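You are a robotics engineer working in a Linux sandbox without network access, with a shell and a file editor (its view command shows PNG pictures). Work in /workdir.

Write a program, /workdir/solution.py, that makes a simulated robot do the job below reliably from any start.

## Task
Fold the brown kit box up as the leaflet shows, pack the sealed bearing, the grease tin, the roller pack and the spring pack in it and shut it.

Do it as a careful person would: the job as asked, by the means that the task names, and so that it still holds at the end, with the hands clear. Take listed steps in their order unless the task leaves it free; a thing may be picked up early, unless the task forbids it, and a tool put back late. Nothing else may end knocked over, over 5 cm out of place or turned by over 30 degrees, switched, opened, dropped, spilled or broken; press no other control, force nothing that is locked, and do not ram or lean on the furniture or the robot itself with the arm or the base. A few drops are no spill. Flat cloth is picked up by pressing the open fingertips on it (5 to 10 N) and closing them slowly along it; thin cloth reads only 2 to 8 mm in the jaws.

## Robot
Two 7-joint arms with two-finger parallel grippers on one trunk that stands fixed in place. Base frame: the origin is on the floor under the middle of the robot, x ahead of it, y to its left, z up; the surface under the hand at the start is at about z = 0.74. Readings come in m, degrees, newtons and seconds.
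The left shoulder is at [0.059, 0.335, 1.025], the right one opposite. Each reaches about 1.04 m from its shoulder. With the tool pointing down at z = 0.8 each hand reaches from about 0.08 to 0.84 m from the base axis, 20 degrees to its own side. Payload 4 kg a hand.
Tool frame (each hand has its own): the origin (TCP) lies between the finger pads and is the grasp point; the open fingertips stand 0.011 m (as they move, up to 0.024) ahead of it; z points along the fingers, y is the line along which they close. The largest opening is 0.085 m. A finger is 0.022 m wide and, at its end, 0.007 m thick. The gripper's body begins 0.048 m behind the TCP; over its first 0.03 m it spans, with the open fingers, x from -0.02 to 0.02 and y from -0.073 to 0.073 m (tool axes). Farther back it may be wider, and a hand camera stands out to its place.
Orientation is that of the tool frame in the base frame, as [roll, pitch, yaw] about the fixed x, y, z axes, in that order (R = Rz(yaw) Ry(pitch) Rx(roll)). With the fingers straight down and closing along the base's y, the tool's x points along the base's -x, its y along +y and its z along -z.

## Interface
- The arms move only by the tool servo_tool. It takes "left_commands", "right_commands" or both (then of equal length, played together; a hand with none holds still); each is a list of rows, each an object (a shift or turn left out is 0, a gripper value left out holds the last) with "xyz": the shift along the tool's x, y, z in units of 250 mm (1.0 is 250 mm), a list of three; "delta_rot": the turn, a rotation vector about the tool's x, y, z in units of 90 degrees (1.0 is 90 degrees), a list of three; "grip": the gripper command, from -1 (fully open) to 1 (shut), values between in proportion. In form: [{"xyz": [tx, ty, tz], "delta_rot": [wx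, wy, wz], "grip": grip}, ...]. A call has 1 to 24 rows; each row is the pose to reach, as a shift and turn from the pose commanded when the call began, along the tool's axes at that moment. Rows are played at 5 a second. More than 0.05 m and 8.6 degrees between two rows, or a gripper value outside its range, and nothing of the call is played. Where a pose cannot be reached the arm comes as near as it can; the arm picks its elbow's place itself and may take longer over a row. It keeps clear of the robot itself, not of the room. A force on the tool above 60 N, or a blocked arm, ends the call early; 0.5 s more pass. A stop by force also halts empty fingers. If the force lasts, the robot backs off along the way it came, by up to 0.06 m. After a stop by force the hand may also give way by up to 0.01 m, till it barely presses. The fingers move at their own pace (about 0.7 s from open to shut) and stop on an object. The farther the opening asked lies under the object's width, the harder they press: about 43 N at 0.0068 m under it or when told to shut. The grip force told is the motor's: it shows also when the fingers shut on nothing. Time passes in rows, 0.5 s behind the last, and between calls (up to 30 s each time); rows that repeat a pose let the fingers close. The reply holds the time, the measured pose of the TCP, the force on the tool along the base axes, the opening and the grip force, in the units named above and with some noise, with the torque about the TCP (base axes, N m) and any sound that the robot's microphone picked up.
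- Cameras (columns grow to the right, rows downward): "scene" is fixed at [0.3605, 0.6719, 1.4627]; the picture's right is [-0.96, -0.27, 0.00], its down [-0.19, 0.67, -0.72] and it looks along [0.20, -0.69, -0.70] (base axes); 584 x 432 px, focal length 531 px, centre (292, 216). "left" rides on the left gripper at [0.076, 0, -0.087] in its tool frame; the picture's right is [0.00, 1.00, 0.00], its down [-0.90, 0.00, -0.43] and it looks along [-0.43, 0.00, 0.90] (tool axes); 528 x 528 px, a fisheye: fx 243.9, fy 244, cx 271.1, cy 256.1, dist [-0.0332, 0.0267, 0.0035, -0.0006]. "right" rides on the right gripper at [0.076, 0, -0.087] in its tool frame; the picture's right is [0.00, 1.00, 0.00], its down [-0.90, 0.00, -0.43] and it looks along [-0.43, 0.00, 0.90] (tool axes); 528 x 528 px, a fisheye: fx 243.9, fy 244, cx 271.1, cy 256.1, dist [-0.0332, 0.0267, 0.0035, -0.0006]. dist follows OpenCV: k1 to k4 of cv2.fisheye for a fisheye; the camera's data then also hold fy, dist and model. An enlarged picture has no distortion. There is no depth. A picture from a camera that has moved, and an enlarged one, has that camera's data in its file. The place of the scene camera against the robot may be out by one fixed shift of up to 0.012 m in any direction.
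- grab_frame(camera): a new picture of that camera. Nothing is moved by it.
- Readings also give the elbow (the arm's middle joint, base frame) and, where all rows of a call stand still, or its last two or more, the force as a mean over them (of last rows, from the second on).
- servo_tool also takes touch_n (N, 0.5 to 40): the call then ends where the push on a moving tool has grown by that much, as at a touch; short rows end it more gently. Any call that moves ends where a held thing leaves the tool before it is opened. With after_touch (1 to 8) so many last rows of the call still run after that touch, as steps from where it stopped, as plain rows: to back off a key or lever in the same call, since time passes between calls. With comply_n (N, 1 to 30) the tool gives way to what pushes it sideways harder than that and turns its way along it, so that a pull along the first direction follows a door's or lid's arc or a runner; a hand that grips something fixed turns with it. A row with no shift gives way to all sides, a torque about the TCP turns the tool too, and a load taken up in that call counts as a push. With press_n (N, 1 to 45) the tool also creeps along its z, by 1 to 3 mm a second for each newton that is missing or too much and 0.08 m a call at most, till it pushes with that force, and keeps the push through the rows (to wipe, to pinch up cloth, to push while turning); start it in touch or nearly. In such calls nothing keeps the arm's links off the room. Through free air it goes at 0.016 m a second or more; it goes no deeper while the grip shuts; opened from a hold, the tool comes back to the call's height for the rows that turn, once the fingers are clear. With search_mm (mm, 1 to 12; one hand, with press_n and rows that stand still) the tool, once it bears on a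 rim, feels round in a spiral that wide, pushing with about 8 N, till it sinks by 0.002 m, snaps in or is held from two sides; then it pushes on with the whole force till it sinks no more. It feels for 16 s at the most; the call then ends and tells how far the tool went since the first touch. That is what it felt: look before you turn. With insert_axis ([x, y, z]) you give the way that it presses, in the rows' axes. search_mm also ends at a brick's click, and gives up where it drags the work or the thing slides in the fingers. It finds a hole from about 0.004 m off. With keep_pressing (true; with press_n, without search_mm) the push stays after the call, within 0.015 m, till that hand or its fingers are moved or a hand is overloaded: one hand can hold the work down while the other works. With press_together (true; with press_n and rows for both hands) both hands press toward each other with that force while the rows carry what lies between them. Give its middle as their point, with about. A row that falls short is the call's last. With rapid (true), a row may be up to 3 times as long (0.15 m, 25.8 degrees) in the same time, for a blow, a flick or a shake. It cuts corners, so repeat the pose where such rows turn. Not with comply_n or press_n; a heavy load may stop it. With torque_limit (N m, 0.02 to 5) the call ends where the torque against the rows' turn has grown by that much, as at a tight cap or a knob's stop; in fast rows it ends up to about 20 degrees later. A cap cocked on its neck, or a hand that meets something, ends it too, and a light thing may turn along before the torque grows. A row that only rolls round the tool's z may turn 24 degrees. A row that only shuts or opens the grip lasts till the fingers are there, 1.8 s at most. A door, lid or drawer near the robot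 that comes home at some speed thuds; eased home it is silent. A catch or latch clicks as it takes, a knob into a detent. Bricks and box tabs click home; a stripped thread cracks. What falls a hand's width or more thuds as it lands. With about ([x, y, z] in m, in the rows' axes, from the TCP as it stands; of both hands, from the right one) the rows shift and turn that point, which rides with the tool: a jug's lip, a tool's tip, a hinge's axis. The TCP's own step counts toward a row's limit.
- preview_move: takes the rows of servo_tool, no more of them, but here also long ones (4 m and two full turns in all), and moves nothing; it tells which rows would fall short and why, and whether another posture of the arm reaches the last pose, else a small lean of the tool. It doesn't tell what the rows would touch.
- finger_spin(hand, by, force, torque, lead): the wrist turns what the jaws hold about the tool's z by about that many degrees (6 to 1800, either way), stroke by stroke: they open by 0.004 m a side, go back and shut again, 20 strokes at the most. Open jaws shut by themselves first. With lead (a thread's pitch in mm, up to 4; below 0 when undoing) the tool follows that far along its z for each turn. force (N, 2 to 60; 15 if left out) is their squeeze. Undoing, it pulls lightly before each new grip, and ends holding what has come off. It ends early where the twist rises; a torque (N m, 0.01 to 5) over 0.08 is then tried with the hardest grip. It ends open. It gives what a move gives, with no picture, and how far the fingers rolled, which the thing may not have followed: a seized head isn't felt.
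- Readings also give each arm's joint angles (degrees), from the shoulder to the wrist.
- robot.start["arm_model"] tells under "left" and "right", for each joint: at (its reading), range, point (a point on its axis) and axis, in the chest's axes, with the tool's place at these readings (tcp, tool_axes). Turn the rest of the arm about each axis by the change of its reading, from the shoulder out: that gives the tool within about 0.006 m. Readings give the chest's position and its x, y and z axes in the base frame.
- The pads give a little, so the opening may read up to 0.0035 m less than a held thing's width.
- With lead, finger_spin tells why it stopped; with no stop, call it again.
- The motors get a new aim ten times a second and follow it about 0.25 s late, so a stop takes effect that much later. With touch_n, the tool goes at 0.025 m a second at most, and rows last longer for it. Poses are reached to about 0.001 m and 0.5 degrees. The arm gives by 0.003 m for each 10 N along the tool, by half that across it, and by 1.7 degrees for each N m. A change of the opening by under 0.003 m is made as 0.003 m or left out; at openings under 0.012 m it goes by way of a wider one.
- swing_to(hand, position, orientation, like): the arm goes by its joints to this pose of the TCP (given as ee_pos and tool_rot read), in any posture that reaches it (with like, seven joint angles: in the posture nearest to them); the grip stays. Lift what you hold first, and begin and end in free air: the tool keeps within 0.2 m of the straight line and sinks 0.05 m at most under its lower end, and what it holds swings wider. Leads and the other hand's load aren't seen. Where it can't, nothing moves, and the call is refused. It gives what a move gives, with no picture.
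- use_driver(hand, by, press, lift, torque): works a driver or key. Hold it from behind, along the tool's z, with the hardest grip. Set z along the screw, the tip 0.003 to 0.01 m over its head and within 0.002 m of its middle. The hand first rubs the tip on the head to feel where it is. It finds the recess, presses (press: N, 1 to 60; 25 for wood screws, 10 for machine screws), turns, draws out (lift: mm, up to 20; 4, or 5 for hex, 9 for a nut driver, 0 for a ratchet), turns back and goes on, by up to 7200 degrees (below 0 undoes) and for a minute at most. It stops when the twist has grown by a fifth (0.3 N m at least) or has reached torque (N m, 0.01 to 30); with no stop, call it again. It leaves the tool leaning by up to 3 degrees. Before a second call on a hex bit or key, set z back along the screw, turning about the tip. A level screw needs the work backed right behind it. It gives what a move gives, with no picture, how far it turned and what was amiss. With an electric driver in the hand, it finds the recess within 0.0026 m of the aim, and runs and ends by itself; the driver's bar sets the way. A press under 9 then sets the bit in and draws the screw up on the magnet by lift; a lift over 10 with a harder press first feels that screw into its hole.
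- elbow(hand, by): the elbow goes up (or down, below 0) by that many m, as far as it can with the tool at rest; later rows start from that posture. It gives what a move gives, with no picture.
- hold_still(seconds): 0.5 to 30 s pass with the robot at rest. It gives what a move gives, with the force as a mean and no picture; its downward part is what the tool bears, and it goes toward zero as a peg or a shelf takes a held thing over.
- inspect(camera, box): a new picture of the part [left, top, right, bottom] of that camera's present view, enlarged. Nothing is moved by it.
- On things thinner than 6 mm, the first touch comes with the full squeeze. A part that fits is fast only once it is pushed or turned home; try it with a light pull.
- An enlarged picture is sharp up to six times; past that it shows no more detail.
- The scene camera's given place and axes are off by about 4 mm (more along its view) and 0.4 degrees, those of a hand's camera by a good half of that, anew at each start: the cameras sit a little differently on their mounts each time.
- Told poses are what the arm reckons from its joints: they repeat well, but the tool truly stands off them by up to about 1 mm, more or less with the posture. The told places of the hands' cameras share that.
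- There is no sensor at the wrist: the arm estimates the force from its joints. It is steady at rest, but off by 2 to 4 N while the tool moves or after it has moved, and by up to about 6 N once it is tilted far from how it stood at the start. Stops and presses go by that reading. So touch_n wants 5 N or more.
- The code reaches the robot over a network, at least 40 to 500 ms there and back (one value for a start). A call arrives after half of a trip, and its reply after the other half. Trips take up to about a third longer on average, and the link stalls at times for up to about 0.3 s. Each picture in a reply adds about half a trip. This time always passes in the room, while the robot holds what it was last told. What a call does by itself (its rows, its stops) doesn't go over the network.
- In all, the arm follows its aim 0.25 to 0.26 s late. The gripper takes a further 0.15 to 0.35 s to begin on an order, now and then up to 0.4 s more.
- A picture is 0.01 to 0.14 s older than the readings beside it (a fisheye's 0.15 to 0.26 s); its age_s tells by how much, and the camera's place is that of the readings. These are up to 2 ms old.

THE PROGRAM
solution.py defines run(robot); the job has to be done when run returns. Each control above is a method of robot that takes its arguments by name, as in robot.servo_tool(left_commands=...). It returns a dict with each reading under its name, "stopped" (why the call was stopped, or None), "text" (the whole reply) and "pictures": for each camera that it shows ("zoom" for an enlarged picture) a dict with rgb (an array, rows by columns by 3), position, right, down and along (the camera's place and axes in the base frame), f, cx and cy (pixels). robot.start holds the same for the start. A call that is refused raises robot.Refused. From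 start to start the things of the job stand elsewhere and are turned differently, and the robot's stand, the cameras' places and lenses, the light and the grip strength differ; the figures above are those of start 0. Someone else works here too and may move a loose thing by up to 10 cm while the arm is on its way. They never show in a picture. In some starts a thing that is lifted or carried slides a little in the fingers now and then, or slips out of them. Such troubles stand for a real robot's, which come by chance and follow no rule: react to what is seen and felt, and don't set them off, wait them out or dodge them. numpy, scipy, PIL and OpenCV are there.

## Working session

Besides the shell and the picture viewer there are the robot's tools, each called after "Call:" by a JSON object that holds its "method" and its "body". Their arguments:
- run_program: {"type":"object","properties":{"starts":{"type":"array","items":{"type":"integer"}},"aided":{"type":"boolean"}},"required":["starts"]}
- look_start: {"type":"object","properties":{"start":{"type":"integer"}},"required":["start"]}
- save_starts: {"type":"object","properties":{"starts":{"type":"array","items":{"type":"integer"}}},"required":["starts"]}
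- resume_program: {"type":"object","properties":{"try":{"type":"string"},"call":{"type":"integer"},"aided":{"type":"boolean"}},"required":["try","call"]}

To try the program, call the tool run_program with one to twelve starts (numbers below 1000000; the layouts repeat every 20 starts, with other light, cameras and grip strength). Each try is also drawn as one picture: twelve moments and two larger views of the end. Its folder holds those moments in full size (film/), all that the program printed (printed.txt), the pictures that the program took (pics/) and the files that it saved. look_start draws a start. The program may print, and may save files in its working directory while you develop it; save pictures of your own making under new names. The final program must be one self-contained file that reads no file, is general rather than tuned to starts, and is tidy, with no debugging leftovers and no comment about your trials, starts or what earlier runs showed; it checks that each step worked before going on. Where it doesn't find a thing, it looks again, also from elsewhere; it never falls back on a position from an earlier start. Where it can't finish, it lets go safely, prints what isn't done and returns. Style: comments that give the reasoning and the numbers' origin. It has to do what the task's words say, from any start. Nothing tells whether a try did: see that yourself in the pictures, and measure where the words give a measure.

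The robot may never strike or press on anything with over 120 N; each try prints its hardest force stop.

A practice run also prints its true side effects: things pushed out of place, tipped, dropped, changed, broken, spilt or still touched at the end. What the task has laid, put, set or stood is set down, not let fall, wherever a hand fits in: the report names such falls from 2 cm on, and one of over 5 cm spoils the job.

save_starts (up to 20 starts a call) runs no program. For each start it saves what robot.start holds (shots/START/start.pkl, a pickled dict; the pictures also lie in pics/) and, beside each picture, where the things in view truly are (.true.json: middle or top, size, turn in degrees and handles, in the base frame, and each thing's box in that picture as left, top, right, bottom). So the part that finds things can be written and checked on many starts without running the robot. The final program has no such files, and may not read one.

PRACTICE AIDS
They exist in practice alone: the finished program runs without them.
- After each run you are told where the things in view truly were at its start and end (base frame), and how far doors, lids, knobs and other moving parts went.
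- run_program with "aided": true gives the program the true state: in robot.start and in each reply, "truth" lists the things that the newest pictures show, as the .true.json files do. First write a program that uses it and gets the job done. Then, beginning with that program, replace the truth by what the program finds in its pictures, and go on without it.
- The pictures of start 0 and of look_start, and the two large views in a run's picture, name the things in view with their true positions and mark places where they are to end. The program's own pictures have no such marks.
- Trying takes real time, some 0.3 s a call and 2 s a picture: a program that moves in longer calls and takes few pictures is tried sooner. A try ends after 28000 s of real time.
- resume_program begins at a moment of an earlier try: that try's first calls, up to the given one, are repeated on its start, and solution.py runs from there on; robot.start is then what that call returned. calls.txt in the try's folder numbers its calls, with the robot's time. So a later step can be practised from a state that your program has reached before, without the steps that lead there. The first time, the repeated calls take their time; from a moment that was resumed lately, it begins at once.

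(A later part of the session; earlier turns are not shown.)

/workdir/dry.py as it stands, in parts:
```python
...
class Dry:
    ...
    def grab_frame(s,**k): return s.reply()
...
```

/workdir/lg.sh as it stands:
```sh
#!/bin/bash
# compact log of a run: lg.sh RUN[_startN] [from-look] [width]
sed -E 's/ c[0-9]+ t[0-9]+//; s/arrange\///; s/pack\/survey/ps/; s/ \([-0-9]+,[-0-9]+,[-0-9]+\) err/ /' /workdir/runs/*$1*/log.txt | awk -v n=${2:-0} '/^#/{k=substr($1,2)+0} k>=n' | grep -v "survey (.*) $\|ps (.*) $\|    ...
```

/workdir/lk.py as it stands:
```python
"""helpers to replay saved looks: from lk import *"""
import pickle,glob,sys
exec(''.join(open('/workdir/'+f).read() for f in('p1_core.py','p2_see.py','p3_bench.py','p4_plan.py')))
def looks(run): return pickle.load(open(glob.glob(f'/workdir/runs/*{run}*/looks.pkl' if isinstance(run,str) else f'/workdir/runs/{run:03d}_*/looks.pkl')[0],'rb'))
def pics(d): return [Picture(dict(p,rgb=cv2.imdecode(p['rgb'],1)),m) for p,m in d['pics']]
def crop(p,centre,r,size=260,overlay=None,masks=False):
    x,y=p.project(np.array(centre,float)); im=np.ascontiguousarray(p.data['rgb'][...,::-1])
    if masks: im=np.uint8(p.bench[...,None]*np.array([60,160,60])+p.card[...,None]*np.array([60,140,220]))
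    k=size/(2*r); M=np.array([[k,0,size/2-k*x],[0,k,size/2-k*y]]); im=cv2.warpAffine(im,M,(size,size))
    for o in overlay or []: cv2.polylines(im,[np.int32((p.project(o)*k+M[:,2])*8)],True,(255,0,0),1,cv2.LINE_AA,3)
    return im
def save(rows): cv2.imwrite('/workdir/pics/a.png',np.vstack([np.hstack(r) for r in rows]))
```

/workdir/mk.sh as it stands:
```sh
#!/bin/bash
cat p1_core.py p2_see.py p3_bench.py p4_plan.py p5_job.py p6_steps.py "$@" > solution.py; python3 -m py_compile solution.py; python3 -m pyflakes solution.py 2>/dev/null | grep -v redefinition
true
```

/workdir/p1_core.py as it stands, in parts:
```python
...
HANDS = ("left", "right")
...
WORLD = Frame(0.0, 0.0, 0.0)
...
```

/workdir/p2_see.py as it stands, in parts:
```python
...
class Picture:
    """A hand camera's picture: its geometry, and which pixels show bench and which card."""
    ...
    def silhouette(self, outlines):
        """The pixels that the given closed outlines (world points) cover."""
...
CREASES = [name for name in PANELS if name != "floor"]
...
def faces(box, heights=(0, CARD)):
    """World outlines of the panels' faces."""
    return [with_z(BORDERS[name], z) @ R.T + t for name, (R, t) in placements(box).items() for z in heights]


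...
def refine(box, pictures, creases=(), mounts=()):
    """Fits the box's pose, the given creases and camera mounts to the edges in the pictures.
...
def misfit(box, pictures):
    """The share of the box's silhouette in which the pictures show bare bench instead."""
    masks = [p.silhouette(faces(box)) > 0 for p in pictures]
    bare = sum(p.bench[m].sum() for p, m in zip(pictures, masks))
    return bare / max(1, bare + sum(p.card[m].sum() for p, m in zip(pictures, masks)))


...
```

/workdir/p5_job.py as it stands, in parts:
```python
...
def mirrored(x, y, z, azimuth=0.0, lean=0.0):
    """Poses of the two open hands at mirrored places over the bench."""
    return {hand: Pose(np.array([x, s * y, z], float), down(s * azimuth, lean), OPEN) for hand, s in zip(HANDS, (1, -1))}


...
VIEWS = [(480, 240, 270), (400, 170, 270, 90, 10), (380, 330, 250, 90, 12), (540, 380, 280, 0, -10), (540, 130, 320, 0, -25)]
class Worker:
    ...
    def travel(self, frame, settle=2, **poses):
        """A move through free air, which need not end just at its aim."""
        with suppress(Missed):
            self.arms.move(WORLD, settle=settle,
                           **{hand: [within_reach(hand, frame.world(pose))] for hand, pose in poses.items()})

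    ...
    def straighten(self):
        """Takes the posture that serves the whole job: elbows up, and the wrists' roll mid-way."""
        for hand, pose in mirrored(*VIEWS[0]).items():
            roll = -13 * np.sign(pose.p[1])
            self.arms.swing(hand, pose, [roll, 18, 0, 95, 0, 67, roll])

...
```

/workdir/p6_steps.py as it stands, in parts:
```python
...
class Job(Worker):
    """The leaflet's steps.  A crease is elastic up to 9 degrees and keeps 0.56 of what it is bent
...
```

```bash
cd /workdir && cat > ev.sh <<'E'
#!/bin/bash
# only the events of a run: repeats of a step, stops, misses, lost looks
for d in /workdir/runs/*$1*/; do echo "== $(basename $d): $(tail -1 $d/printed.txt | cut -c1-90) t$(grep -o ' t[0-9]* ' $d/log.txt | tail -1 | tr -dc 0-9)"
grep -h "LOST\|MISSED\|STRAIGHTEN\|stop \|False\|reach\|GAP -\|Error\|heard.*thud\|moved" $d/log.txt | grep -v "   moved [sgr].*tilt 0\|left the tool" | sed -E 's/ c[0-9]+ t[0-9]+//; s/(left|right) hand out of reach, approached as far as the arm can://' | cut -c1-${2:-120} | head -${3:-8}
cut -d' ' -f2 $d/moves.txt | sort | uniq -c | awk '{print $2,$1}' | python3 -c "
import sys,re
first={}
for l in sys.stdin:
    k,n=l.split(); f,ln=k.split(':'); 
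    if f in('fold_side','fold_ear','raise_front','roll_front','seat_tabs','raise_lid','fold_wing','fold_flap','bend_lid','tuck_wings','tuck_flap','press_lid','drag') and (f not in first or int(ln)<first[f][0]): first[f]=(int(ln),int(n))
N=dict(fold_side=4,fold_ear=4,raise_front=2,fold_wing=2)
print('   tries:',' '.join(f'{f}={n}' for f,(ln,n) in first.items() if n!=N.get(f,1)))"
done
E
chmod +x ev.sh; ./ev.sh 066_
```

```text
== 066_start13: The box is folded, packed and shut. t1112
   carry p [ 410. -198.   42.] -> [ 408. -272.   42.] False
   moved brown kit box [0.451, 0.114, 0.741] -> [0.524, 0.146, 0.742] tilt 0
   moved brown kit box [0.525, 0.149, 0.742] -> [0.505, 0.139, 0.742] tilt 0
   tries: drag=2 fold_side=5
== 066_start18: The box is folded, packed and shut. t1245
   moved brown kit box [0.412, 0.048, 0.742] -> [0.436, 0.039, 0.742] tilt 0
   tries: drag=4 roll_front=2
== 066_start2: The box is folded, packed and shut. t998
   moved brown kit box [0.443, 0.011, 0.741] -> [0.447, -0.014, 0.741] tilt 0
   moved brown kit box [0.448, -0.012, 0.742] -> [0.46, -0.013, 0.742] tilt 0
   tries: fold_side=5 roll_front=2
== 066_start7: The box is folded, packed and shut. t1158
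   stop carry:1095 stopped in row 2 (right hand): the force on the tool changed by as muc
   carry p [ 516. -280.   51.] -> [ 524. -340.   51.] False
#11 look LOST (457,93,-27) err(-0.7,-1.0,0.1) Ns=30/33 
   moved brown kit box [0.458, 0.094, 0.741] -> [0.52, 0.127, 0.742] tilt 0
#16 arrange/look LOST (519,127,-3) err(-1.4,-0.4,0.2) 
#18 look LOST (519,126,-3) err(0.4,-0.6,0.1) Fs=30 
   tries: fold_side=5
```

```bash
cd /workdir && for s in 2 18; do ./lg.sh 066_start$s 0 100 | sed -E 's/\([-0-9.]+,[-0-9.]+,[-0-9.]+\)//g; s/\[\(.[^|]*//g' | cut -c1-1900; done; grep -h "roll_front" runs/066_start2/moves.txt | sed -E 's/ q\[[^]]*\]//g; s/roll_front:[0-9]+//' | cut -c1-70 | sed -n '5,17p;30,42p'
```

```text
 place [442. 13. 10.] cost 95 |#1  |#2  Ns=26/28 |#3  Ns=69/68 | place [451. 13. 9.] cost 94 |#5  |#6  Fs=12 |#7  Fs=31 |#8  Fs=69/68 |#9  Nf=98/92 |#10  Ff=90/91 |#11  Nb=91/91 |#12  Fb=94 |#13  F=5/-0 T=0/8 I=5/6 |#14  F=50/49 T=16/10 I=-1/7 | moved brown kit box [0.443, 0.011, 0.741] -> [0.447, -0.014, 0.741] tilt 0|#15  F=50/39 T=42/39 I=40/61 |#16  F=92/90 T=80/71 I=100/108 Fs=90/88 Ns=90/88 | seat_tabs:1355 heard: click, click|#17  T=90/89 I=90/90 |#18 survey  Fb=94/90 | place [460. -12. 8.] cost 96 |#19  | moved brown kit box [0.448, -0.012, 0.742] -> [0.46, -0.013, 0.742] tilt 0|#20  |#21  B=28 L=-1/-1 Nb=90/96 |#22  B=30 L=0/-0 Fw=46 |#23  T=90/84 I=90/95 B=30 L=0/-0 Nw=49/48 |#24  B=31 L=-2/-0 P=52/52 |#25 ps  B=31/30 Fw=47/46 Fb=90/96 | carry p [ 317. -368. 93.] -> [427. -54. 5.] True| carry p [ 703. -346. -40.] -> [495. -48. 5.] True| carry r [566. 253. 0.] -> [489. 12. 5.] True| carry r [336. 273. 0.] -> [423. 6. 5.] True|#30  |#31  B=40 L=20/18 |#32  B=87 L=69/69 Fw=90/87 Nw=84/87 |#33  B=90 L=81/80 P=92/96 Nw=79/87 |#34  B=89 L=87/91 P=92/89 |
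 place [408. 85. 12.] cost 369 | carry r [327. 266. 0.] -> [420. 320. 0.] True| place [408. 41. 10.] cost 286 |#2  |#3  Ns=27/28 |#4  Ns=69/68 | place [408. 41. 10.] cost 286 |#6  |#7  | place [407. 34. 11.] cost 183 |#9  |#10  | place [411. 42. 10.] cost 213 |#12  |#13  |#14  Fs=26 |#15  Fs=69/69 |#16  Nf=85/92 |#17  Ff=76/92 |#18  Nb=95/92 |#19  Fb=95 |#20  F=6/-0 I=3/12 |#21  F=48/49 T=16/6 I=2/12 |#22  F=47/48 T=42/53 I=61/54 Nb=95/84 |#23  F=84/90 T=80/79 I=100/100 Fs=90/89 Ff=85/90 Ns=90/89 | seat_tabs:1355 heard: click, click|#24  T=90/92 I=90/88 |#25 survey  F=90/89 | place [436. 35. 8.] cost 232 | carry p [ 585. -359. 110.] -> [ 584. -372. -70.] True| place [436. 39. 8.] cost 111 |#27  | moved brown kit box [0.412, 0.048, 0.742] -> [0.436, 0.039, 0.742] tilt 0|#28  |#29  B=28 L=-1/-1 Nb=90/97 |#30  B=30 L=-0/-0 Fw=45 |#31  T=90/87 I=90/92 B=30 L=0/-0 Nw=46/47 |#32  B=31 L=-1/-0 P=50/52 |#33 ps  B=31/30 Fw=48/47 | carry p [ 582. -372. -70.] -> [474. 1. 7.] True| carry p [ 462. -405. 52.] -> [407. -8. 7.] True| carry r [524. 300. 0.] -> [466. 60. 7.] True| carry r [420. 322. 0.] -> [400. 52. 7.] True|#38  |#39  B=41 L=17/18 |#40  B=87 L=68/70 P=54/52 Fw=91/87 Nw=85/87 Nb=90/90 |#41  B=89 L=82/82 P=115/93 |#42  B=89 L=90/92 P=115/88 |
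c219  l p[ 1 51 31] lag[ 0.5 -3.6  4.7] F[ 1 -3  6] w0.0 
c220  l p[  0 135 125] lag[-0.2 -0.1  0.2] F[1 0 0] w0.0 
c221  l p[ 0 96 62] lag[-0.4 -0.6  0.5] F[0 1 1] w78.5 
c222  l p[ 0 66 61] lag[-0.   0.6  0.5] F[ 2  2 -1] w65.5 
c223  l p[ 0 70 54] lag[ 0.1  0.6 -0.2] F[1 4 0] w57.3 
c224  l p[ 0 72 50] lag[0.1 1.1 0.1] F[ 0  3 -2] w52.7 
c225  l p[ 0 70 44] lag[-0.1  0.6 -0.4] F[ 1  3 -2] w46.7 
c226  l p[ 0 66 41] lag[-0.3 -3.5  2.5] F[ 1 -3  2] w44.7 
c227  l p[ 0 67 37] lag[-0.1 -3.5  4. ] F[ 1 -2  4] w46.5 
c228  l p[ 0 69 33] lag[ 0.3 -4.5  4.7] F[ 0 -5  5] w47.5 
c229  l p[ 0 70 32] lag[ 0.4 -7.   7.5] F[-2 -8  8] w48.0 
c230  l p[ 1 72 32] lag[ 1.2 -8.2  9.1] F[-2 -8 13] w48.0 
c231  l p[ 1 75 29] lag[ 1.2 -8.4  8.5] F[ 0 -7 12] w48.0 
c248  r p[  0 -84  37] lag[0.3 0.5 4. ] F[-1  1  8] w71.5 
c249  l p[ -1 165  62] lag[-0.6  0.5  0. ] F[ 1  1 -1] w0.0 
c251  l p[ 0 55 26] lag[-0.1  0.   0.3] F[ 0 -1 -2] w0.0 
c252  l p[ -1 135 125] lag[-0.7 -0.1  0.4] F[ 0  1 -1] w0.0 
c253  l p[-1 96 62] lag[-0.5 -0.2  1. ] F[ 0  1 -2] w78.5 
c254  l p[ 0 66 60] lag[ 0.1  0.3 -0.1] F[ 1  4 -1] w64.8 
c255  l p[ 0 69 53] lag[-0.4  0.6 -0.1] F[0 3 0] w54.5 
c256  l p[ 0 71 50] lag[-0.5  0.6  0.3] F[-1  3 -1] w47.5 
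c257  l p[-1 71 44] lag[-0.8  1.1  0.2] F[-1  3 -1] w42.5 
c258  l p[-1 70 38] lag[-0.7  0.1  0.2] F[0 2 1] w38.7 
c259  l p[ 0 71 32] lag[-0.1 -0.1  0.9] F[1 2 1] w32.0 
c260  l p[ 0 75 27] lag[-0.2  0.9  1.1] F[0 4 2] w26.7 
c262  l p[ 0 78 22] lag[-0.1  0.8  0.5] F[0 3 1] w17.5 
```

```bash
cd /workdir && cat > rl.py <<'E'
import sys,re,glob
for run in sys.argv[2:]:
  for d in sorted(glob.glob(f'runs/*{run}*/moves.txt')):
    o=[]
    for l in open(d):
        m=re.match(r'c\d+ '+sys.argv[1]+r':(\d+) l p\[([^\]]*)\] lag\[([^\]]*)\] F\[([^\]]*)\] w([\d.]+)',l)
        if m:
            g=[float(x) for x in m[3].split()]
            o.append(f"{g[1]:.0f},{g[2]:.0f}/{float(m[5]):.0f}" if max(abs(g[1]),abs(g[2]))>1.5 or 0<float(m[5])<66 else '.')
    print(d.split('/')[1][4:],' '.join(o[:21]))
E
python3 rl.py roll_front 062_ 066_; grep -h " T=" runs/066_start{7,13}/log.txt | sed -E 's/ c[0-9]+ t[0-9]+//; s/ \([-0-9]+,[-0-9]+,[-0-9]+\) err\([^)]*\)//' | cut -c1-60 | tr '\n' '|'
```

```text
start17 . . -4,5/0 . . 1,0/65 1,0/54 1,1/47 1,0/42 1,1/38 1,2/33 0,3/28 0,3/21 -1,4/19 -4,6/19 -1,1/36 -0,0/36 -0,1/25 -0,0/22 -1,1/19 -1,1/18
start7 . . -3,3/0 . . 0,0/65 1,-0/54 1,-0/47 1,0/42 0,0/38 -0,1/34 -0,1/28 0,2/20 -2,4/19 -4,7/19 -0,0/37 0,0/37 -1,-0/25 -0,-0/22 -1,-0/18 0,-0/15
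start9 . . -3,3/0 . . 0,0/65 1,-0/54 1,0/47 0,0/43 1,0/39 0,2/34 1,2/27 -0,4/21 -3,6/19 -5,8/19 -1,0/36 -1,1/36 -1,-0/25 0,-0/23 0,0/18 -1,0/17
start13 . . -3,4/0 . . 0,1/65 1,1/54 -0,1/47 0,1/41 -0,1/38 0,1/34 -0,2/27 -1,1/20 -3,3/19 -6,5/19 -1,0/37 -0,1/37 -0,0/25 -0,1/22 1,1/18 -0,0/15
start18 . . -3,3/0 . . 1,0/65 1,0/54 0,0/47 0,1/43 0,0/39 1,1/34 1,2/26 1,2/19 -2,5/19 -5,7/19 -1,0/36 -0,1/36 -1,0/25 -1,0/21 -0,0/18 -0,0/15
start2 . . -4,5/0 . . 1,0/66 1,-0/57 1,0/53 1,-0/47 -4,2/45 -4,4/46 -4,5/48 -7,8/48 -8,9/48 -8,8/48 -4,10/48 -4,16/48 -1,14/48 -2,13/48 -2,11/48 -4,10/48
start7 . . -3,4/0 . . 1,1/65 1,1/54 1,1/47 1,1/42 -0,0/38 -0,1/33 -1,2/27 -0,2/19 -3,4/19 -6,6/19 -1,-0/37 -0,1/37 -1,0/25 -0,0/21 0,0/18 -0,-0/15
#25 look F=4/-0 T=0/9 I=7/4 |#26 look F=49/49 T=16/12 I=-1/4 |#27 look F=83/90 T=80/79 I=96/100 Fs=90/89 Ns=90/89 |#28 look T=90/90 I=90/89 |#15 look F=5/-0 T=0/10 I=5/5 |#16 look F=49/49 T=16/12 I=-1/5 |#17 look F=92/90 T=80/78 I=100/101 Fs=90/89 Ns=90/89 |#18 look T=90/89 I=90/90 |
```

```bash
cd /workdir && sed -i 's/o\[:21\]/o[int(__import__("os").environ.get("A",0)):int(__import__("os").environ.get("B",21))]/' rl.py; A=19 B=25 python3 rl.py roll_front 062_ 066_; echo second; A=43 B=51 python3 rl.py roll_front 062_start17 066_start18 066_start2; grep -h "roll_front" runs/066_start18/moves.txt | sed -E 's/ q\[[^]]*\]//g; s/roll_front:[0-9]+//' | cut -c1-130 | sed -n '3,4p;22,28p'; grep -h "roll_front" runs/066_start7/moves.txt | sed -E 's/ q\[[^]]*\]//g; s/roll_front:[0-9]+//' | cut -c1-130 | sed -n '3,4p;22,28p'
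```

```text
start17 -1,1/19 -1,1/18 -2,1/17 -1,5/16 -0,1/53 0,0/53
start7 -1,-0/18 0,-0/15 -0,-0/14 2,3/9 0,-0/53 -0,-0/53
start9 0,0/18 -1,0/17 0,0/14 2,3/9 -0,-0/54 -0,0/54
start13 1,1/18 -0,0/15 -1,0/14 1,4/9 0,0/53 0,0/53
start18 -0,0/18 -0,0/15 -1,0/15 0,4/14 0,-0/54 0,-0/53
start2 -2,11/48 -4,10/48 -4,10/48 4,3/42 0,1/53 -0,0/53
start7 0,0/18 -0,-0/15 -0,0/14 2,4/9 -0,-0/53 -0,0/53
second
start17 -1,-0/20 -1,0/16 -1,0/16 0,0/14 2,3/9 -0,-0/54 -0,-0/54
start18 -1,0/19 -1,0/16 -1,0/15 -1,0/14 1,2/9 -0,0/53 -1,0/53
start2 -1,0/18 -0,1/15 -0,-0/14 0,-0/12 1,3/9 -0,-0/53 -1,0/53
c260  r p[  1 -83  37] lag[0.8 0.8 3.6] F[-1  1  6] w72.2 
c261  l p[  0 165  62] lag[ 0.2  0.3 -0.1] F[ 0  0 -1] w0.0 
c280  l p[ 0 81 10] lag[-0.2 -0.5  0.2] F[ 1 -2 -1] w18.1 
c281  l p[ 0 82 11] lag[-0.1 -0.5  0.1] F[-1 -1 -2] w15.2 
c282  l p[ 1 83 11] lag[ 0.8 -0.7  0.5] F[ 0 -2 -2] w14.8 
c283  l p[ 1 84 11] lag[0.5 0.  3.6] F[0 1 8] w14.1 
c284  l p[ 0 82 11] lag[-0.   0.5 -0. ] F[0 0 1] w53.6 
c285  l p[  1  82 101] lag[ 0.5  0.3 -0.2] F[ 1  0 -2] w53.3 r p[  0 -84  71] lag[-0.2 -0.5  0.7] F[ 0  2 -1] w85.0 
c290  l p[  1 164 135] lag[ 0.6 -0.7  0.2] F[ 0  3 -1] w0.0 r p[  0 -84 111] lag[0.2 0.1 0.8] F[ 0  1 -1] w85.0 
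c298  r p[  1 -83  37] lag[1.  0.6 3.4] F[-1  0  7] w74.7 
c299  l p[ -1 165  62] lag[-0.5 -0.5  0. ] F[ 0 -1  1] w0.0 
c320  l p[ 0 81 10] lag[0.  0.5 0.4] F[-2  0  3] w17.5 
c321  l p[ 0 83 11] lag[ 0.1 -0.4 -0.2] F[ 0 -4  2] w14.7 
c322  l p[ 0 84 11] lag[ 0.2 -0.1  0.1] F[-2 -3  0] w13.5 
c323  l p[ 0 87 11] lag[0.3 2.5 3.6] F[-3  2  7] w9.2 
c324  l p[ 0 81 11] lag[ 0.3 -0.2 -0.1] F[0 0 0] w53.2 
c325  l p[  0  81 101] lag[-0.  -0.2  0.2] F[ 0 -1  0] w53.2 r p[  1 -84  74] lag[0.8 0.2 5.1] F[0 2 1] w83.3 
```

```bash
cd /workdir && python3 - <<'E'
from lk import *
D=looks('066_start7'); rows=[]
for k in (11,16,18):
    d=D[k]; P=pics(d); b,sup=refine(d['box'],P,[n for n in CREASES if 5<d['box'][n]<85]); print(k,sup,round(misfit(b,P),3),[round(misfit(b,[p]),3) for p in P])
    if k!=18: rows.append([cv2.resize(x,(300,300)) for p in P for x in (crop(p,(b['x'],b['y']-60,0),250,500,faces(b)),crop(p,(b['x'],b['y']-60,0),250,500,None,True))])
save(rows)
E
grep -B4 -A3 "False" runs/066_start13/log.txt runs/066_start7/log.txt -h | grep -v "^#\|place" | cut -c1-130; grep -h " carry" runs/066_start13/moves.txt | head -8 | sed -E 's/ q\[[^]]*\]//g' | cut -c1-130
```

```text
11 324 0.034 [np.float64(1.0), np.float64(0.0)]
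16 318 0.471 [np.float64(1.0), np.float64(0.0)]
18 310 0.468 [np.float64(1.0), np.float64(0.0)]
   carry p [ 410. -198.   42.] -> [ 408. -272.   42.] False
   moved spring pack [0.41, -0.198, 0.751] -> [0.39, -0.286, 0.751] tilt 0
--
   stop carry:1095 stopped in row 2 (right hand): the force on the tool changed by as muc
   carry p [ 516. -280.   51.] -> [ 524. -340.   51.] False
   moved spring pack [0.516, -0.277, 0.751] -> [0.464, -0.263, 0.751] tilt 0
c21 carry:1063 l p[-174  199  259] lag[-0.1 -0.1  0. ] F[0 0 2] w85.0 
c22 carry:1087 r p[ 175 -263  150] lag[-0.2 -0.4 -0.4] F[ 0 -1  0] w51.6 
c24 carry:1094 r p[ 175 -262   45] lag[0.1 0.3 0.1] F[1 0 2] w51.6 
c25 carry:1095 r p[ 175 -263    5] lag[-0.4 -0.5  0.3] F[-1  0  1] w51.6 
c26 carry:1095 r p[ 175 -262    2] lag[0.2 0.4 0.4] F[-1  0  1] w25.6 
c27 carry:1096 r p[ 175 -262    5] lag[0.2 0.4 0.4] F[-1  0  0] w51.6 
c296 carry:1063 l p[-94 224 259] lag[0.  0.9 0. ] F[1 0 1] w85.0 
c298 carry:1087 r p[  57 -419  149] lag[ 0.9 -0.5 -0.8] F[ 0 -1 -1] w52.0 
```

View /workdir/pics/a.png

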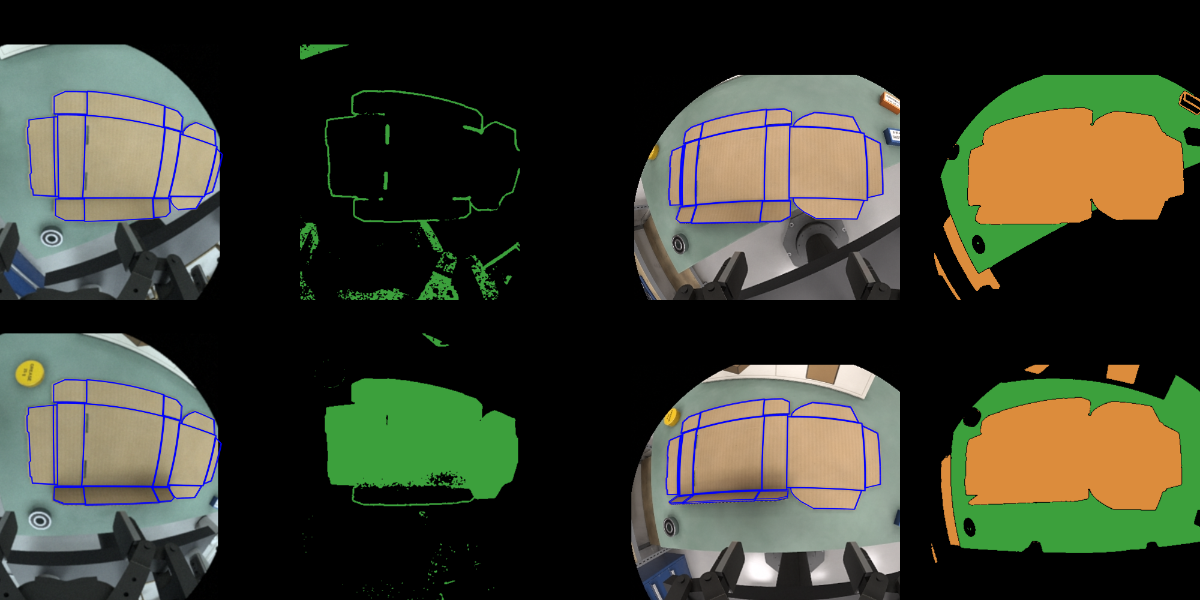

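```bash
cd /workdir && sed -n 1,58p p2_see.py
```

```text
# ------------------------------------------------------------------ pictures

OWN_HAND = np.array([(171, 285), (371, 285), (528, 460), (528, 528), (0, 528), (0, 470)], np.int32)


class Picture:
    """A hand camera's picture: its geometry, and which pixels show bench and which card."""

    def __init__(self, data, mount):
        self.data = data
        self.mount = mount              # the camera's error on its mount: shift, turn
        rgb = cv2.GaussianBlur(data["rgb"].astype(np.float32), (0, 0), 0.7) + 4
        # Ratios of the colours do not change with shade.  A warm or cool cast shifts red
        # and blue against each other, so their sum still picks out the green bench, and
        # the bench's own tint then serves as the white balance.
        red, blue = np.log(rgb[..., 0] / rgb[..., 1]), np.log(rgb[..., 2] / rgb[..., 1])
        green = (abs(red + blue + 0.23) < 0.1) & (abs(red - blue) < 0.35) & (rgb[..., 1] > 50)
        if green.sum() < 500:
            raise Trouble("the bench is not in sight")
        self.red, self.blue = red - np.median(red[green]), blue - np.median(blue[green])
        self.light = rgb[..., 1] / np.median(rgb[..., 1][green])
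        # Against the bench, grey lies at (0.15, 0.08) and the card at (0.28, -0.16) or beyond.
        self.bench = (self.red < 0.075) & (abs(self.blue) < 0.13) & (self.red > -0.12) & (self.light > 0.3)
        self.card = ((self.red > 0.16) & (self.red < 0.6) & (self.light > 0.25)
                     & (self.blue < 0.12 - 0.75 * self.red) & (self.blue > -0.2 - self.red))
        self.warmth = self.red - 0.5 * self.blue
        # The open gripper fills the picture's lower middle, and the lens's circle cuts its corners.
        self.open_view = cv2.circle(np.zeros(green.shape, np.uint8), (int(data["cx"]), int(data["cy"])), 272, 1, -1)
        self.open_view = cv2.fillPoly(self.open_view, [OWN_HAND], 0) > 0
        # Card in deep shade or glare loses its colour, so such pixels tell nothing.
        self.not_card = self.bench | (self.open_view & (self.warmth < 0.2) & (self.light > 0.4) & (rgb.max(2) < 245))
        self.evidence = self.card.astype(np.float32) - self.not_card

    def place(self, mount=None):
        """The camera's position and its axes (rows: right, down, along)."""
        mount = self.mount if mount is None else mount
        axes = np.array([self.data[k] for k in ("right", "down", "along")])
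        return (np.array(self.data["position"]) * 1000 - BENCH + mount[:3] @ axes,
                Rotation.from_rotvec(mount[3:], degrees=True).as_matrix() @ axes)

    def project(self, points, mount=None):
        """Pixels of world points, by OpenCV's fisheye model."""
        position, axes = self.place(mount)
        c, d = (points - position) @ axes.T, self.data
        r = np.hypot(c[..., 0], c[..., 1]) + 1e-9
        t = np.minimum(np.arctan2(r, c[..., 2]), 1.6)
        k = t * (1 + sum(a * t ** (2 * i + 2) for i, a in enumerate(d["dist"]))) / r
        return np.stack([d["cx"] + d["f"] * k * c[..., 0], d["cy"] + d["fy"] * k * c[..., 1]], -1)

    @staticmethod
    def at(layer, pixels):
        """A layer's values at an array of pixels (rows, columns, 2); 0 outside the picture."""
        return cv2.remap(layer.astype(np.float32, copy=False), pixels.astype(np.float32), None, cv2.INTER_LINEAR)

    def silhouette(self, outlines):
        """The pixels that the given closed outlines (world points) cover."""
```

Call:
{"method": "save_starts", "body": {"starts": [20,21,22,23,24,25,26,27,28,29,30,31,32,33,34,35,36,37,38,39]}}

```text
shots/20: start.pkl, pics/000_scene.true.json, pics/000_right.true.json, pics/000_left.true.json
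shots/21: start.pkl, pics/000_scene.true.json, pics/000_right.true.json, pics/000_left.true.json
shots/22: start.pkl, pics/000_scene.true.json, pics/000_right.true.json, pics/000_left.true.json
shots/23: start.pkl, pics/000_scene.true.json, pics/000_right.true.json, pics/000_left.true.json
shots/24: start.pkl, pics/000_scene.true.json, pics/000_right.true.json, pics/000_left.true.json
shots/25: start.pkl, pics/000_scene.true.json, pics/000_right.true.json, pics/000_left.true.json
shots/26: start.pkl, pics/000_scene.true.json, pics/000_right.true.json, pics/000_left.true.json
shots/27: start.pkl, pics/000_scene.true.json, pics/000_right.true.json, pics/000_left.true.json
shots/28: start.pkl, pics/000_scene.true.json, pics/000_right.true.json, pics/000_left.true.json
shots/29: start.pkl, pics/000_scene.true.json, pics/000_right.true.json, pics/000_left.true.json
shots/30: start.pkl, pics/000_scene.true.json, pics/000_right.true.json, pics/000_left.true.json
shots/31: start.pkl, pics/000_scene.true.json, pics/000_right.true.json, pics/000_left.true.json
shots/32: start.pkl, pics/000_scene.true.json, pics/000_right.true.json, pics/000_left.true.json
shots/33: start.pkl, pics/000_scene.true.json, pics/000_right.true.json, pics/000_left.true.json
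shots/34: start.pkl, pics/000_scene.true.json, pics/000_right.true.json, pics/000_left.true.json
shots/35: start.pkl, pics/000_scene.true.json, pics/000_right.true.json, pics/000_left.true.json
shots/36: start.pkl, pics/000_scene.true.json, pics/000_right.true.json, pics/000_left.true.json
shots/37: start.pkl, pics/000_scene.true.json, pics/000_right.true.json, pics/000_left.true.json
shots/38: start.pkl, pics/000_scene.true.json, pics/000_right.true.json, pics/000_left.true.json
shots/39: start.pkl, pics/000_scene.true.json, pics/000_right.true.json, pics/000_left.true.json
```

Call:
{"method": "save_starts", "body": {"starts": [40,41,42,43,44,45,46,47,48,49,50,51,52,53,54,55,56,57,58,59]}}

```text
shots/40: start.pkl, pics/000_scene.true.json, pics/000_right.true.json, pics/000_left.true.json
shots/41: start.pkl, pics/000_scene.true.json, pics/000_right.true.json, pics/000_left.true.json
shots/42: start.pkl, pics/000_scene.true.json, pics/000_right.true.json, pics/000_left.true.json
shots/43: start.pkl, pics/000_scene.true.json, pics/000_right.true.json, pics/000_left.true.json
shots/44: start.pkl, pics/000_scene.true.json, pics/000_right.true.json, pics/000_left.true.json
shots/45: start.pkl, pics/000_scene.true.json, pics/000_right.true.json, pics/000_left.true.json
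shots/46: start.pkl, pics/000_scene.true.json, pics/000_right.true.json, pics/000_left.true.json
shots/47: start.pkl, pics/000_scene.true.json, pics/000_right.true.json, pics/000_left.true.json
shots/48: start.pkl, pics/000_scene.true.json, pics/000_right.true.json, pics/000_left.true.json
shots/49: start.pkl, pics/000_scene.true.json, pics/000_right.true.json, pics/000_left.true.json
shots/50: start.pkl, pics/000_scene.true.json, pics/000_right.true.json, pics/000_left.true.json
shots/51: start.pkl, pics/000_scene.true.json, pics/000_right.true.json, pics/000_left.true.json
shots/52: start.pkl, pics/000_scene.true.json, pics/000_right.true.json, pics/000_left.true.json
shots/53: start.pkl, pics/000_scene.true.json, pics/000_right.true.json, pics/000_left.true.json
shots/54: start.pkl, pics/000_scene.true.json, pics/000_right.true.json, pics/000_left.true.json
shots/55: start.pkl, pics/000_scene.true.json, pics/000_right.true.json, pics/000_left.true.json
shots/56: start.pkl, pics/000_scene.true.json, pics/000_right.true.json, pics/000_left.true.json
shots/57: start.pkl, pics/000_scene.true.json, pics/000_right.true.json, pics/000_left.true.json
shots/58: start.pkl, pics/000_scene.true.json, pics/000_right.true.json, pics/000_left.true.json
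shots/59: start.pkl, pics/000_scene.true.json, pics/000_right.true.json, pics/000_left.true.json
```

```bash
cd /workdir && cat > t_col.py <<'E'
from lk import *
import json
TP=json.load(open('true_poses.json')); out=[]
for i in range(60):
    S=pickle.load(open(f'shots/{i}/start.pkl','rb')); x,y,a=TP[i%20]; box=dict(x=x*1000,y=y*1000,yaw=a,**{c:0.0 for c in CREASES})
    for h in HANDS:
        p=Picture(S['pictures'][h],np.zeros(6)); rgb=cv2.GaussianBlur(p.data['rgb'].astype(np.float32),(0,0),.7)+4
        r,b=np.log(rgb[...,0]/rgb[...,1]),np.log(rgb[...,2]/rgb[...,1]); m=p.silhouette(faces(box))
        inside=(cv2.erode(m,np.ones((9,9)))>0)&p.open_view; ring=(cv2.dilate(m,np.ones((31,31)))>0)&~(cv2.dilate(m,np.ones((9,9)))>0)&p.open_view
        if inside.sum()<500: continue
        out.append([i,*[np.median(c[k]) for k in(ring,inside) for c in(r,b,rgb[...,1])],p.card[inside].mean(),p.bench[ring].mean()])
o=np.array(out); np.set_printoptions(precision=2,suppress=True,linewidth=150); print(len(o))
for n,v in dict(bench_r=o[:,1],bench_b=o[:,2],bench_sum=o[:,1]+o[:,2],bench_diff=o[:,1]-o[:,2],bench_g=o[:,3],card_sum=o[:,4]+o[:,5],card_diff=o[:,4]-o[:,5],dr=o[:,4]-o[:,1],db=o[:,5]-o[:,2],card_g=o[:,6],cardfrac=o[:,7],benchfrac=o[:,8]).items(): print(n,np.percentile(v,[0,2,10,50,90,98,100]))
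print(o[np.argsort(o[:,7])[:4]])
E
python3 t_col.py
```

```text
120
bench_r [-0.22 -0.19 -0.17 -0.12 -0.08 -0.03  0.07]
bench_b [-0.21 -0.16 -0.14 -0.09 -0.05 -0.02 -0.  ]
bench_sum [-0.27 -0.26 -0.25 -0.22 -0.19 -0.16 -0.  ]
bench_diff [-0.2  -0.17 -0.12 -0.03  0.05  0.1   0.27]
bench_g [120.41 137.89 145.4  165.7  187.87 203.16 258.5 ]
card_sum [-0.16 -0.15 -0.14 -0.11 -0.08 -0.05 -0.  ]
card_diff [0.   0.28 0.35 0.43 0.52 0.56 0.73]
dr [0.   0.26 0.28 0.29 0.3  0.3  0.31]
db [-0.19 -0.19 -0.19 -0.17 -0.17 -0.16 -0.  ]
card_g [126.6  145.95 154.44 173.62 195.25 211.52 258.57]
cardfrac [0. 1. 1. 1. 1. 1. 1.]
benchfrac [0.12 0.64 0.7  0.87 0.99 1.   1.  ]
[[ 54.    -0.    -0.   258.5   -0.    -0.   258.57   0.     0.12]
 [ 28.    -0.18  -0.08 177.65   0.12  -0.26 182.65   1.     0.95]
 [ 55.    -0.16  -0.09 181.99   0.12  -0.26 191.89   1.     0.81]
 [ 48.    -0.1   -0.15 171.95   0.19  -0.34 175.02   1.     0.95]]
```

```bash
cd /workdir && python3 - <<'E'
import cv2,numpy as np,pickle
ims=[cv2.resize(cv2.imread(f'shots/54/pics/000_{c}.png'),(330,330)) for c in('left','right','scene')]
cv2.imwrite('pics/a.png',np.hstack(ims))
sat=[]
for i in range(60):
    S=pickle.load(open(f'shots/{i}/start.pkl','rb'))
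    for h in('left','right'): sat.append((round(float((S['pictures'][h]['rgb'].max(2)>250).mean()),3),i,h))
print(sorted(sat)[-6:])
E
```

```text
[(0.062, 59, 'right'), (0.063, 2, 'right'), (0.063, 52, 'left'), (0.071, 16, 'left'), (0.112, 31, 'right'), (0.513, 54, 'left')]
```

View /workdir/pics/a.png

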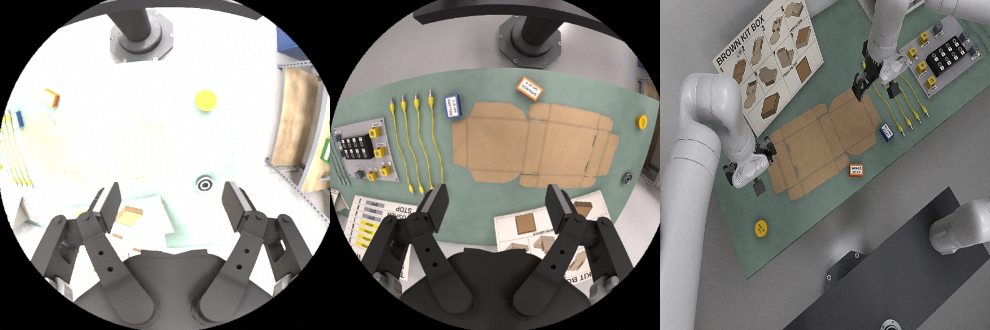

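```bash
cd /workdir && cat > /tmp/probe.py <<'E'
def run(robot):
    j=Job(robot); o=[]
    def g():
        r=[]
        for h in HANDS:
            a=robot.grab_frame(camera=h)['pictures'][h]['rgb']; r.append((round(float(a.mean())),round(float((a.max(2)>250).mean()),2)))
        o.append(r)
    g(); g(); j.straighten(); g()
    for v in VIEWS[1:3]: j.travel(WORLD,**mirrored(*v)); g()
    j.travel(WORLD,**mirrored(490,135,180)); g(); robot.hold_still(seconds=5); g()
    print(o)
E
./mk.sh /tmp/probe.py; python3 - <<'E'
import glob,cv2,numpy as np
for d in sorted(glob.glob('/workdir/runs/06[126]_*')):
    for h in('left','right'):
        v=np.array([(im.mean(),(im.max(2)>250).mean()) for f in sorted(glob.glob(f'{d}/pics/*_{h}.png')) for im in [cv2.imread(f)]])
        print(d[14:],h[0],len(v),v[:,0].min().round(),v[:,0].max().round(),v[:,1].max().round(2),end=' | ')
E
```

```text
061_start17 l 27 96.0 125.0 0.06 | 061_start17 r 27 88.0 117.0 0.01 | 061_start2 l 49 85.0 115.0 0.05 | 061_start2 r 49 96.0 125.0 0.08 | 061_start7 l 45 79.0 113.0 0.04 | 061_start7 r 47 79.0 112.0 0.03 | 061_start9 l 54 70.0 98.0 0.02 | 061_start9 r 55 75.0 111.0 0.04 | 062_start17 l 51 88.0 125.0 0.07 | 062_start17 r 51 84.0 117.0 0.03 | 062_start7 l 44 81.0 114.0 0.04 | 062_start7 r 44 86.0 112.0 0.03 | 062_start9 l 53 73.0 98.0 0.01 | 062_start9 r 54 79.0 111.0 0.04 | 066_start13 l 57 87.0 113.0 0.09 | 066_start13 r 59 88.0 125.0 0.09 | 066_start18 l 63 70.0 97.0 0.02 | 066_start18 r 63 84.0 106.0 0.03 | 066_start2 l 50 82.0 118.0 0.04 | 066_start2 r 50 96.0 122.0 0.06 | 066_start7 l 65 84.0 118.0 0.06 | 066_start7 r 67 83.0 112.0 0.05 | 
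```

Call:
{"method": "run_program", "body": {"starts": [54], "aided": true}}

```text
start 54: the program ran to its end; ended at 33 s after 20 calls; force stops 0; side effects: none; picture: runs/069_start54/film.png
truly, at the start (base frame, m): brown kit box middle [0.576, -0.012, 0.741], turned 176.0 degrees; sealed bearing middle [0.682, 0.298, 0.749], turned -146.0 degrees; brown kit box inside top [0.576, -0.014, 0.743], turned 176.0 degrees; grease tin middle [0.448, 0.281, 0.75], turned -159.0 degrees; roller pack middle [0.449, -0.339, 0.751], turned -174.0 degrees; spring pack middle [0.406, -0.148, 0.751], turned -122.0 degrees; brown kit box inner wall middle [0.587, 0.154, 0.741], turned to 0.0 degrees (shut 90.0, open 0.0); brown kit box right front ear middle [0.478, 0.107, 0.741], turned to -0.0 degrees (shut 90.0, open 0.0); brown kit box wall top middle [0.585, 0.127, 0.741], turned to -0.0 degrees (shut 90.0, open 0.0); brown kit box right lid wing middle [0.466, -0.226, 0.741], turned to 0.0 degrees (shut 90.0, open 0.0); brown kit box lid middle [0.562, -0.229, 0.741], turned to 0.0 degrees (shut 90.0, open 0.0); brown kit box front wall middle [0.584, 0.099, 0.741], turned to -0.0 degrees (shut 90.0, open 0.0); brown kit box right back ear middle [0.464, -0.116, 0.741], turned to 0.0 degrees (shut 90.0, open 0.0); brown kit box lid flap middle [0.556, -0.33, 0.741], turned to 0.0 degrees (shut 90.0, open 0.0); brown kit box back wall middle [0.569, -0.123, 0.741], turned to -0.0 degrees (shut 90.0, open 0.0); brown kit box left lid wing middle [0.658, -0.238, 0.741], turned to 0.0 degrees (shut 90.0, open 0.0)
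truly, at the end (base frame, m): brown kit box middle [0.576, -0.012, 0.741], turned 176.0 degrees; sealed bearing middle [0.682, 0.298, 0.749], turned -146.0 degrees; brown kit box inside top [0.576, -0.014, 0.743], turned 176.0 degrees; grease tin middle [0.448, 0.281, 0.75], turned -159.0 degrees; roller pack middle [0.449, -0.339, 0.751], turned -174.0 degrees; spring pack middle [0.406, -0.148, 0.751], turned -122.0 degrees; brown kit box right back ear middle [0.464, -0.116, 0.741], turned to 0.0 degrees (shut 90.0, open 0.0); brown kit box right front ear middle [0.478, 0.107, 0.741], turned to -0.0 degrees (shut 90.0, open 0.0); brown kit box back wall middle [0.569, -0.123, 0.741], turned to -0.0 degrees (shut 90.0, open 0.0); brown kit box right lid wing middle [0.466, -0.226, 0.741], turned to 0.0 degrees (shut 90.0, open 0.0); brown kit box wall top middle [0.585, 0.127, 0.741], turned to -0.0 degrees (shut 90.0, open 0.0); brown kit box inner wall middle [0.587, 0.154, 0.741], turned to 0.0 degrees (shut 90.0, open 0.0); brown kit box front wall middle [0.584, 0.099, 0.741], turned to -0.0 degrees (shut 90.0, open 0.0); brown kit box lid middle [0.562, -0.229, 0.741], turned to 0.0 degrees (shut 90.0, open 0.0); brown kit box right side middle [0.471, -0.005, 0.741], turned to 0.0 degrees (shut 90.0, open 0.0); brown kit box left back ear middle [0.675, -0.129, 0.741], turned to 0.0 degrees (shut 90.0, open 0.0)
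truly, parts that move: brown kit box inner wall turns from 90 (shut) to 0 (open) degrees: 0 at the start, 0 to 0 on the way, 0 at the end; brown kit box right front ear turns from 90 (shut) to 0 (open) degrees: -0 at the start, -0 to -0 on the way, -0 at the end; brown kit box wall top turns from 90 (shut) to 0 (open) degrees: -0 at the start, -0 to -0 on the way, -0 at the end; brown kit box right lid wing turns from 90 (shut) to 0 (open) degrees: 0 at the start, 0 to 0 on the way, 0 at the end; brown kit box lid turns from 90 (shut) to 0 (open) degrees: 0 at the start, 0 to 0 on the way, 0 at the end; brown kit box front wall turns from 90 (shut) to 0 (open) degrees: -0 at the start, -0 to -0 on the way, -0 at the end; brown kit box right back ear turns from 90 (shut) to 0 (open) degrees: 0 at the start, 0 to 0 on the way, 0 at the end; brown kit box lid flap turns from 90 (shut) to 0 (open) degrees: 0 at the start, 0 to 0 on the way, 0 at the end
[[(171, 0.52), (100, 0.01)], [(171, 0.52), (101, 0.01)], [(160, 0.45), (88, 0.0)], [(157, 0.44), (91, 0.0)], [(161, 0.45), (91, 0.01)], [(160, 0.48), (97, 0.0)], [(163, 0.49), (97, 0.0)]]
```

Call:
{"method": "save_starts", "body": {"starts": [60,61,62,63,64,65,66,67,68,69,70,71,72,73,74,75,76,77,78,79]}}

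```text
shots/60: start.pkl, pics/000_scene.true.json, pics/000_right.true.json, pics/000_left.true.json
shots/61: start.pkl, pics/000_scene.true.json, pics/000_right.true.json, pics/000_left.true.json
shots/62: start.pkl, pics/000_scene.true.json, pics/000_right.true.json, pics/000_left.true.json
shots/63: start.pkl, pics/000_scene.true.json, pics/000_right.true.json, pics/000_left.true.json
shots/64: start.pkl, pics/000_scene.true.json, pics/000_right.true.json, pics/000_left.true.json
shots/65: start.pkl, pics/000_scene.true.json, pics/000_right.true.json, pics/000_left.true.json
shots/66: start.pkl, pics/000_scene.true.json, pics/000_right.true.json, pics/000_left.true.json
shots/67: start.pkl, pics/000_scene.true.json, pics/000_right.true.json, pics/000_left.true.json
shots/68: start.pkl, pics/000_scene.true.json, pics/000_right.true.json, pics/000_left.true.json
shots/69: start.pkl, pics/000_scene.true.json, pics/000_right.true.json, pics/000_left.true.json
shots/70: start.pkl, pics/000_scene.true.json, pics/000_right.true.json, pics/000_left.true.json
shots/71: start.pkl, pics/000_scene.true.json, pics/000_right.true.json, pics/000_left.true.json
shots/72: start.pkl, pics/000_scene.true.json, pics/000_right.true.json, pics/000_left.true.json
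shots/73: start.pkl, pics/000_scene.true.json, pics/000_right.true.json, pics/000_left.true.json
shots/74: start.pkl, pics/000_scene.true.json, pics/000_right.true.json, pics/000_left.true.json
shots/75: start.pkl, pics/000_scene.true.json, pics/000_right.true.json, pics/000_left.true.json
shots/76: start.pkl, pics/000_scene.true.json, pics/000_right.true.json, pics/000_left.true.json
shots/77: start.pkl, pics/000_scene.true.json, pics/000_right.true.json, pics/000_left.true.json
shots/78: start.pkl, pics/000_scene.true.json, pics/000_right.true.json, pics/000_left.true.json
shots/79: start.pkl, pics/000_scene.true.json, pics/000_right.true.json, pics/000_left.true.json
```

Call:
{"method": "save_starts", "body": {"starts": [80,81,82,83,84,85,86,87,88,89,90,91,92,93,94,95,96,97,98,99]}}

```text
shots/80: start.pkl, pics/000_scene.true.json, pics/000_right.true.json, pics/000_left.true.json
shots/81: start.pkl, pics/000_scene.true.json, pics/000_right.true.json, pics/000_left.true.json
shots/82: start.pkl, pics/000_scene.true.json, pics/000_right.true.json, pics/000_left.true.json
shots/83: start.pkl, pics/000_scene.true.json, pics/000_right.true.json, pics/000_left.true.json
shots/84: start.pkl, pics/000_scene.true.json, pics/000_right.true.json, pics/000_left.true.json
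shots/85: start.pkl, pics/000_scene.true.json, pics/000_right.true.json, pics/000_left.true.json
shots/86: start.pkl, pics/000_scene.true.json, pics/000_right.true.json, pics/000_left.true.json
shots/87: start.pkl, pics/000_scene.true.json, pics/000_right.true.json, pics/000_left.true.json
shots/88: start.pkl, pics/000_scene.true.json, pics/000_right.true.json, pics/000_left.true.json
shots/89: start.pkl, pics/000_scene.true.json, pics/000_right.true.json, pics/000_left.true.json
shots/90: start.pkl, pics/000_scene.true.json, pics/000_right.true.json, pics/000_left.true.json
shots/91: start.pkl, pics/000_scene.true.json, pics/000_right.true.json, pics/000_left.true.json
shots/92: start.pkl, pics/000_scene.true.json, pics/000_right.true.json, pics/000_left.true.json
shots/93: start.pkl, pics/000_scene.true.json, pics/000_right.true.json, pics/000_left.true.json
shots/94: start.pkl, pics/000_scene.true.json, pics/000_right.true.json, pics/000_left.true.json
shots/95: start.pkl, pics/000_scene.true.json, pics/000_right.true.json, pics/000_left.true.json
shots/96: start.pkl, pics/000_scene.true.json, pics/000_right.true.json, pics/000_left.true.json
shots/97: start.pkl, pics/000_scene.true.json, pics/000_right.true.json, pics/000_left.true.json
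shots/98: start.pkl, pics/000_scene.true.json, pics/000_right.true.json, pics/000_left.true.json
shots/99: start.pkl, pics/000_scene.true.json, pics/000_right.true.json, pics/000_left.true.json
```

```bash
cd /workdir; python3 - <<'E'
import cv2,numpy as np,pickle
np.set_printoptions(precision=2,suppress=True,linewidth=150)
o=[]
for i in range(100):
    S=pickle.load(open(f'shots/{i}/start.pkl','rb'))
    for k,h in enumerate(('left','right','scene')):
        a=S['pictures'][h]['rgb']; g=a.mean(2).astype(np.float32); c=g[100:330,130:400]
        n=np.median(abs(c-cv2.medianBlur(c,3))); sh=np.percentile(abs(cv2.Laplacian(cv2.GaussianBlur(c,(0,0),.8),cv2.CV_32F)),99.5)/c.mean()
        o.append((i,k,c.mean(),(a.max(2)>250).mean(),np.mean(abs(c-cv2.GaussianBlur(c,(0,0),1)))/c.mean()*100,sh*100,np.log(a[100:330,130:400,0].mean()/a[100:330,130:400,2].mean())))
o=np.array(o)
for k,m in(('hand',o[:,1]<2),('scene',o[:,1]==2)):
    for c,n in zip(range(2,7),('mean','sat','noise','sharp','cast')):
        v=o[m]; s=np.argsort(v[:,c]); print(k,n,np.percentile(v[:,c],[5,50,95]),'low',[(int(v[j,0]),int(v[j,1]),round(float(v[j,c]),2)) for j in s[:2]],'high',[(int(v[j,0]),int(v[j,1]),round(float(v[j,c]),2)) for j in s[-4:]])
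E
```

```text
hand mean [129.79 154.68 181.02] low [(27, 0, 109.88), (6, 0, 116.94)] high [(8, 0, 189.63), (52, 0, 194.13), (89, 0, 210.89), (54, 0, 247.44)]
hand sat [0.   0.01 0.06] low [(3, 0, 0.0), (3, 1, 0.0)] high [(90, 1, 0.12), (92, 0, 0.15), (89, 0, 0.24), (54, 0, 0.51)]
hand noise [0.69 1.01 1.49] low [(54, 0, 0.45), (92, 1, 0.52)] high [(98, 0, 1.54), (64, 1, 1.56), (33, 1, 1.63), (38, 1, 1.81)]
hand sharp [12.26 17.42 24.31] low [(92, 1, 10.09), (68, 1, 10.33)] high [(33, 1, 25.96), (18, 0, 26.03), (98, 0, 27.6), (38, 1, 29.71)]
hand cast [0.04 0.16 0.28] low [(72, 1, -0.1), (1, 0, -0.06)] high [(29, 0, 0.31), (83, 1, 0.34), (67, 0, 0.37), (23, 0, 0.45)]
scene mean [ 96.72 116.2  140.07] low [(21, 2, 77.26), (60, 2, 91.62)] high [(52, 2, 145.82), (59, 2, 147.62), (13, 2, 147.9), (17, 2, 151.55)]
scene sat [0.   0.   0.02] low [(21, 2, 0.0), (62, 2, 0.0)] high [(63, 2, 0.03), (52, 2, 0.03), (13, 2, 0.08), (17, 2, 0.1)]
scene noise [1.7  3.11 5.27] low [(83, 2, 1.44), (62, 2, 1.46)] high [(66, 2, 5.33), (58, 2, 5.72), (1, 2, 6.08), (98, 2, 6.23)]
scene sharp [26.29 39.69 56.01] low [(62, 2, 22.98), (83, 2, 24.08)] high [(72, 2, 57.84), (66, 2, 58.05), (1, 2, 63.71), (98, 2, 63.94)]
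scene cast [0.07 0.19 0.3 ] low [(1, 2, -0.02), (52, 2, 0.01)] high [(67, 2, 0.31), (34, 2, 0.32), (2, 2, 0.33), (29, 2, 0.4)]
```

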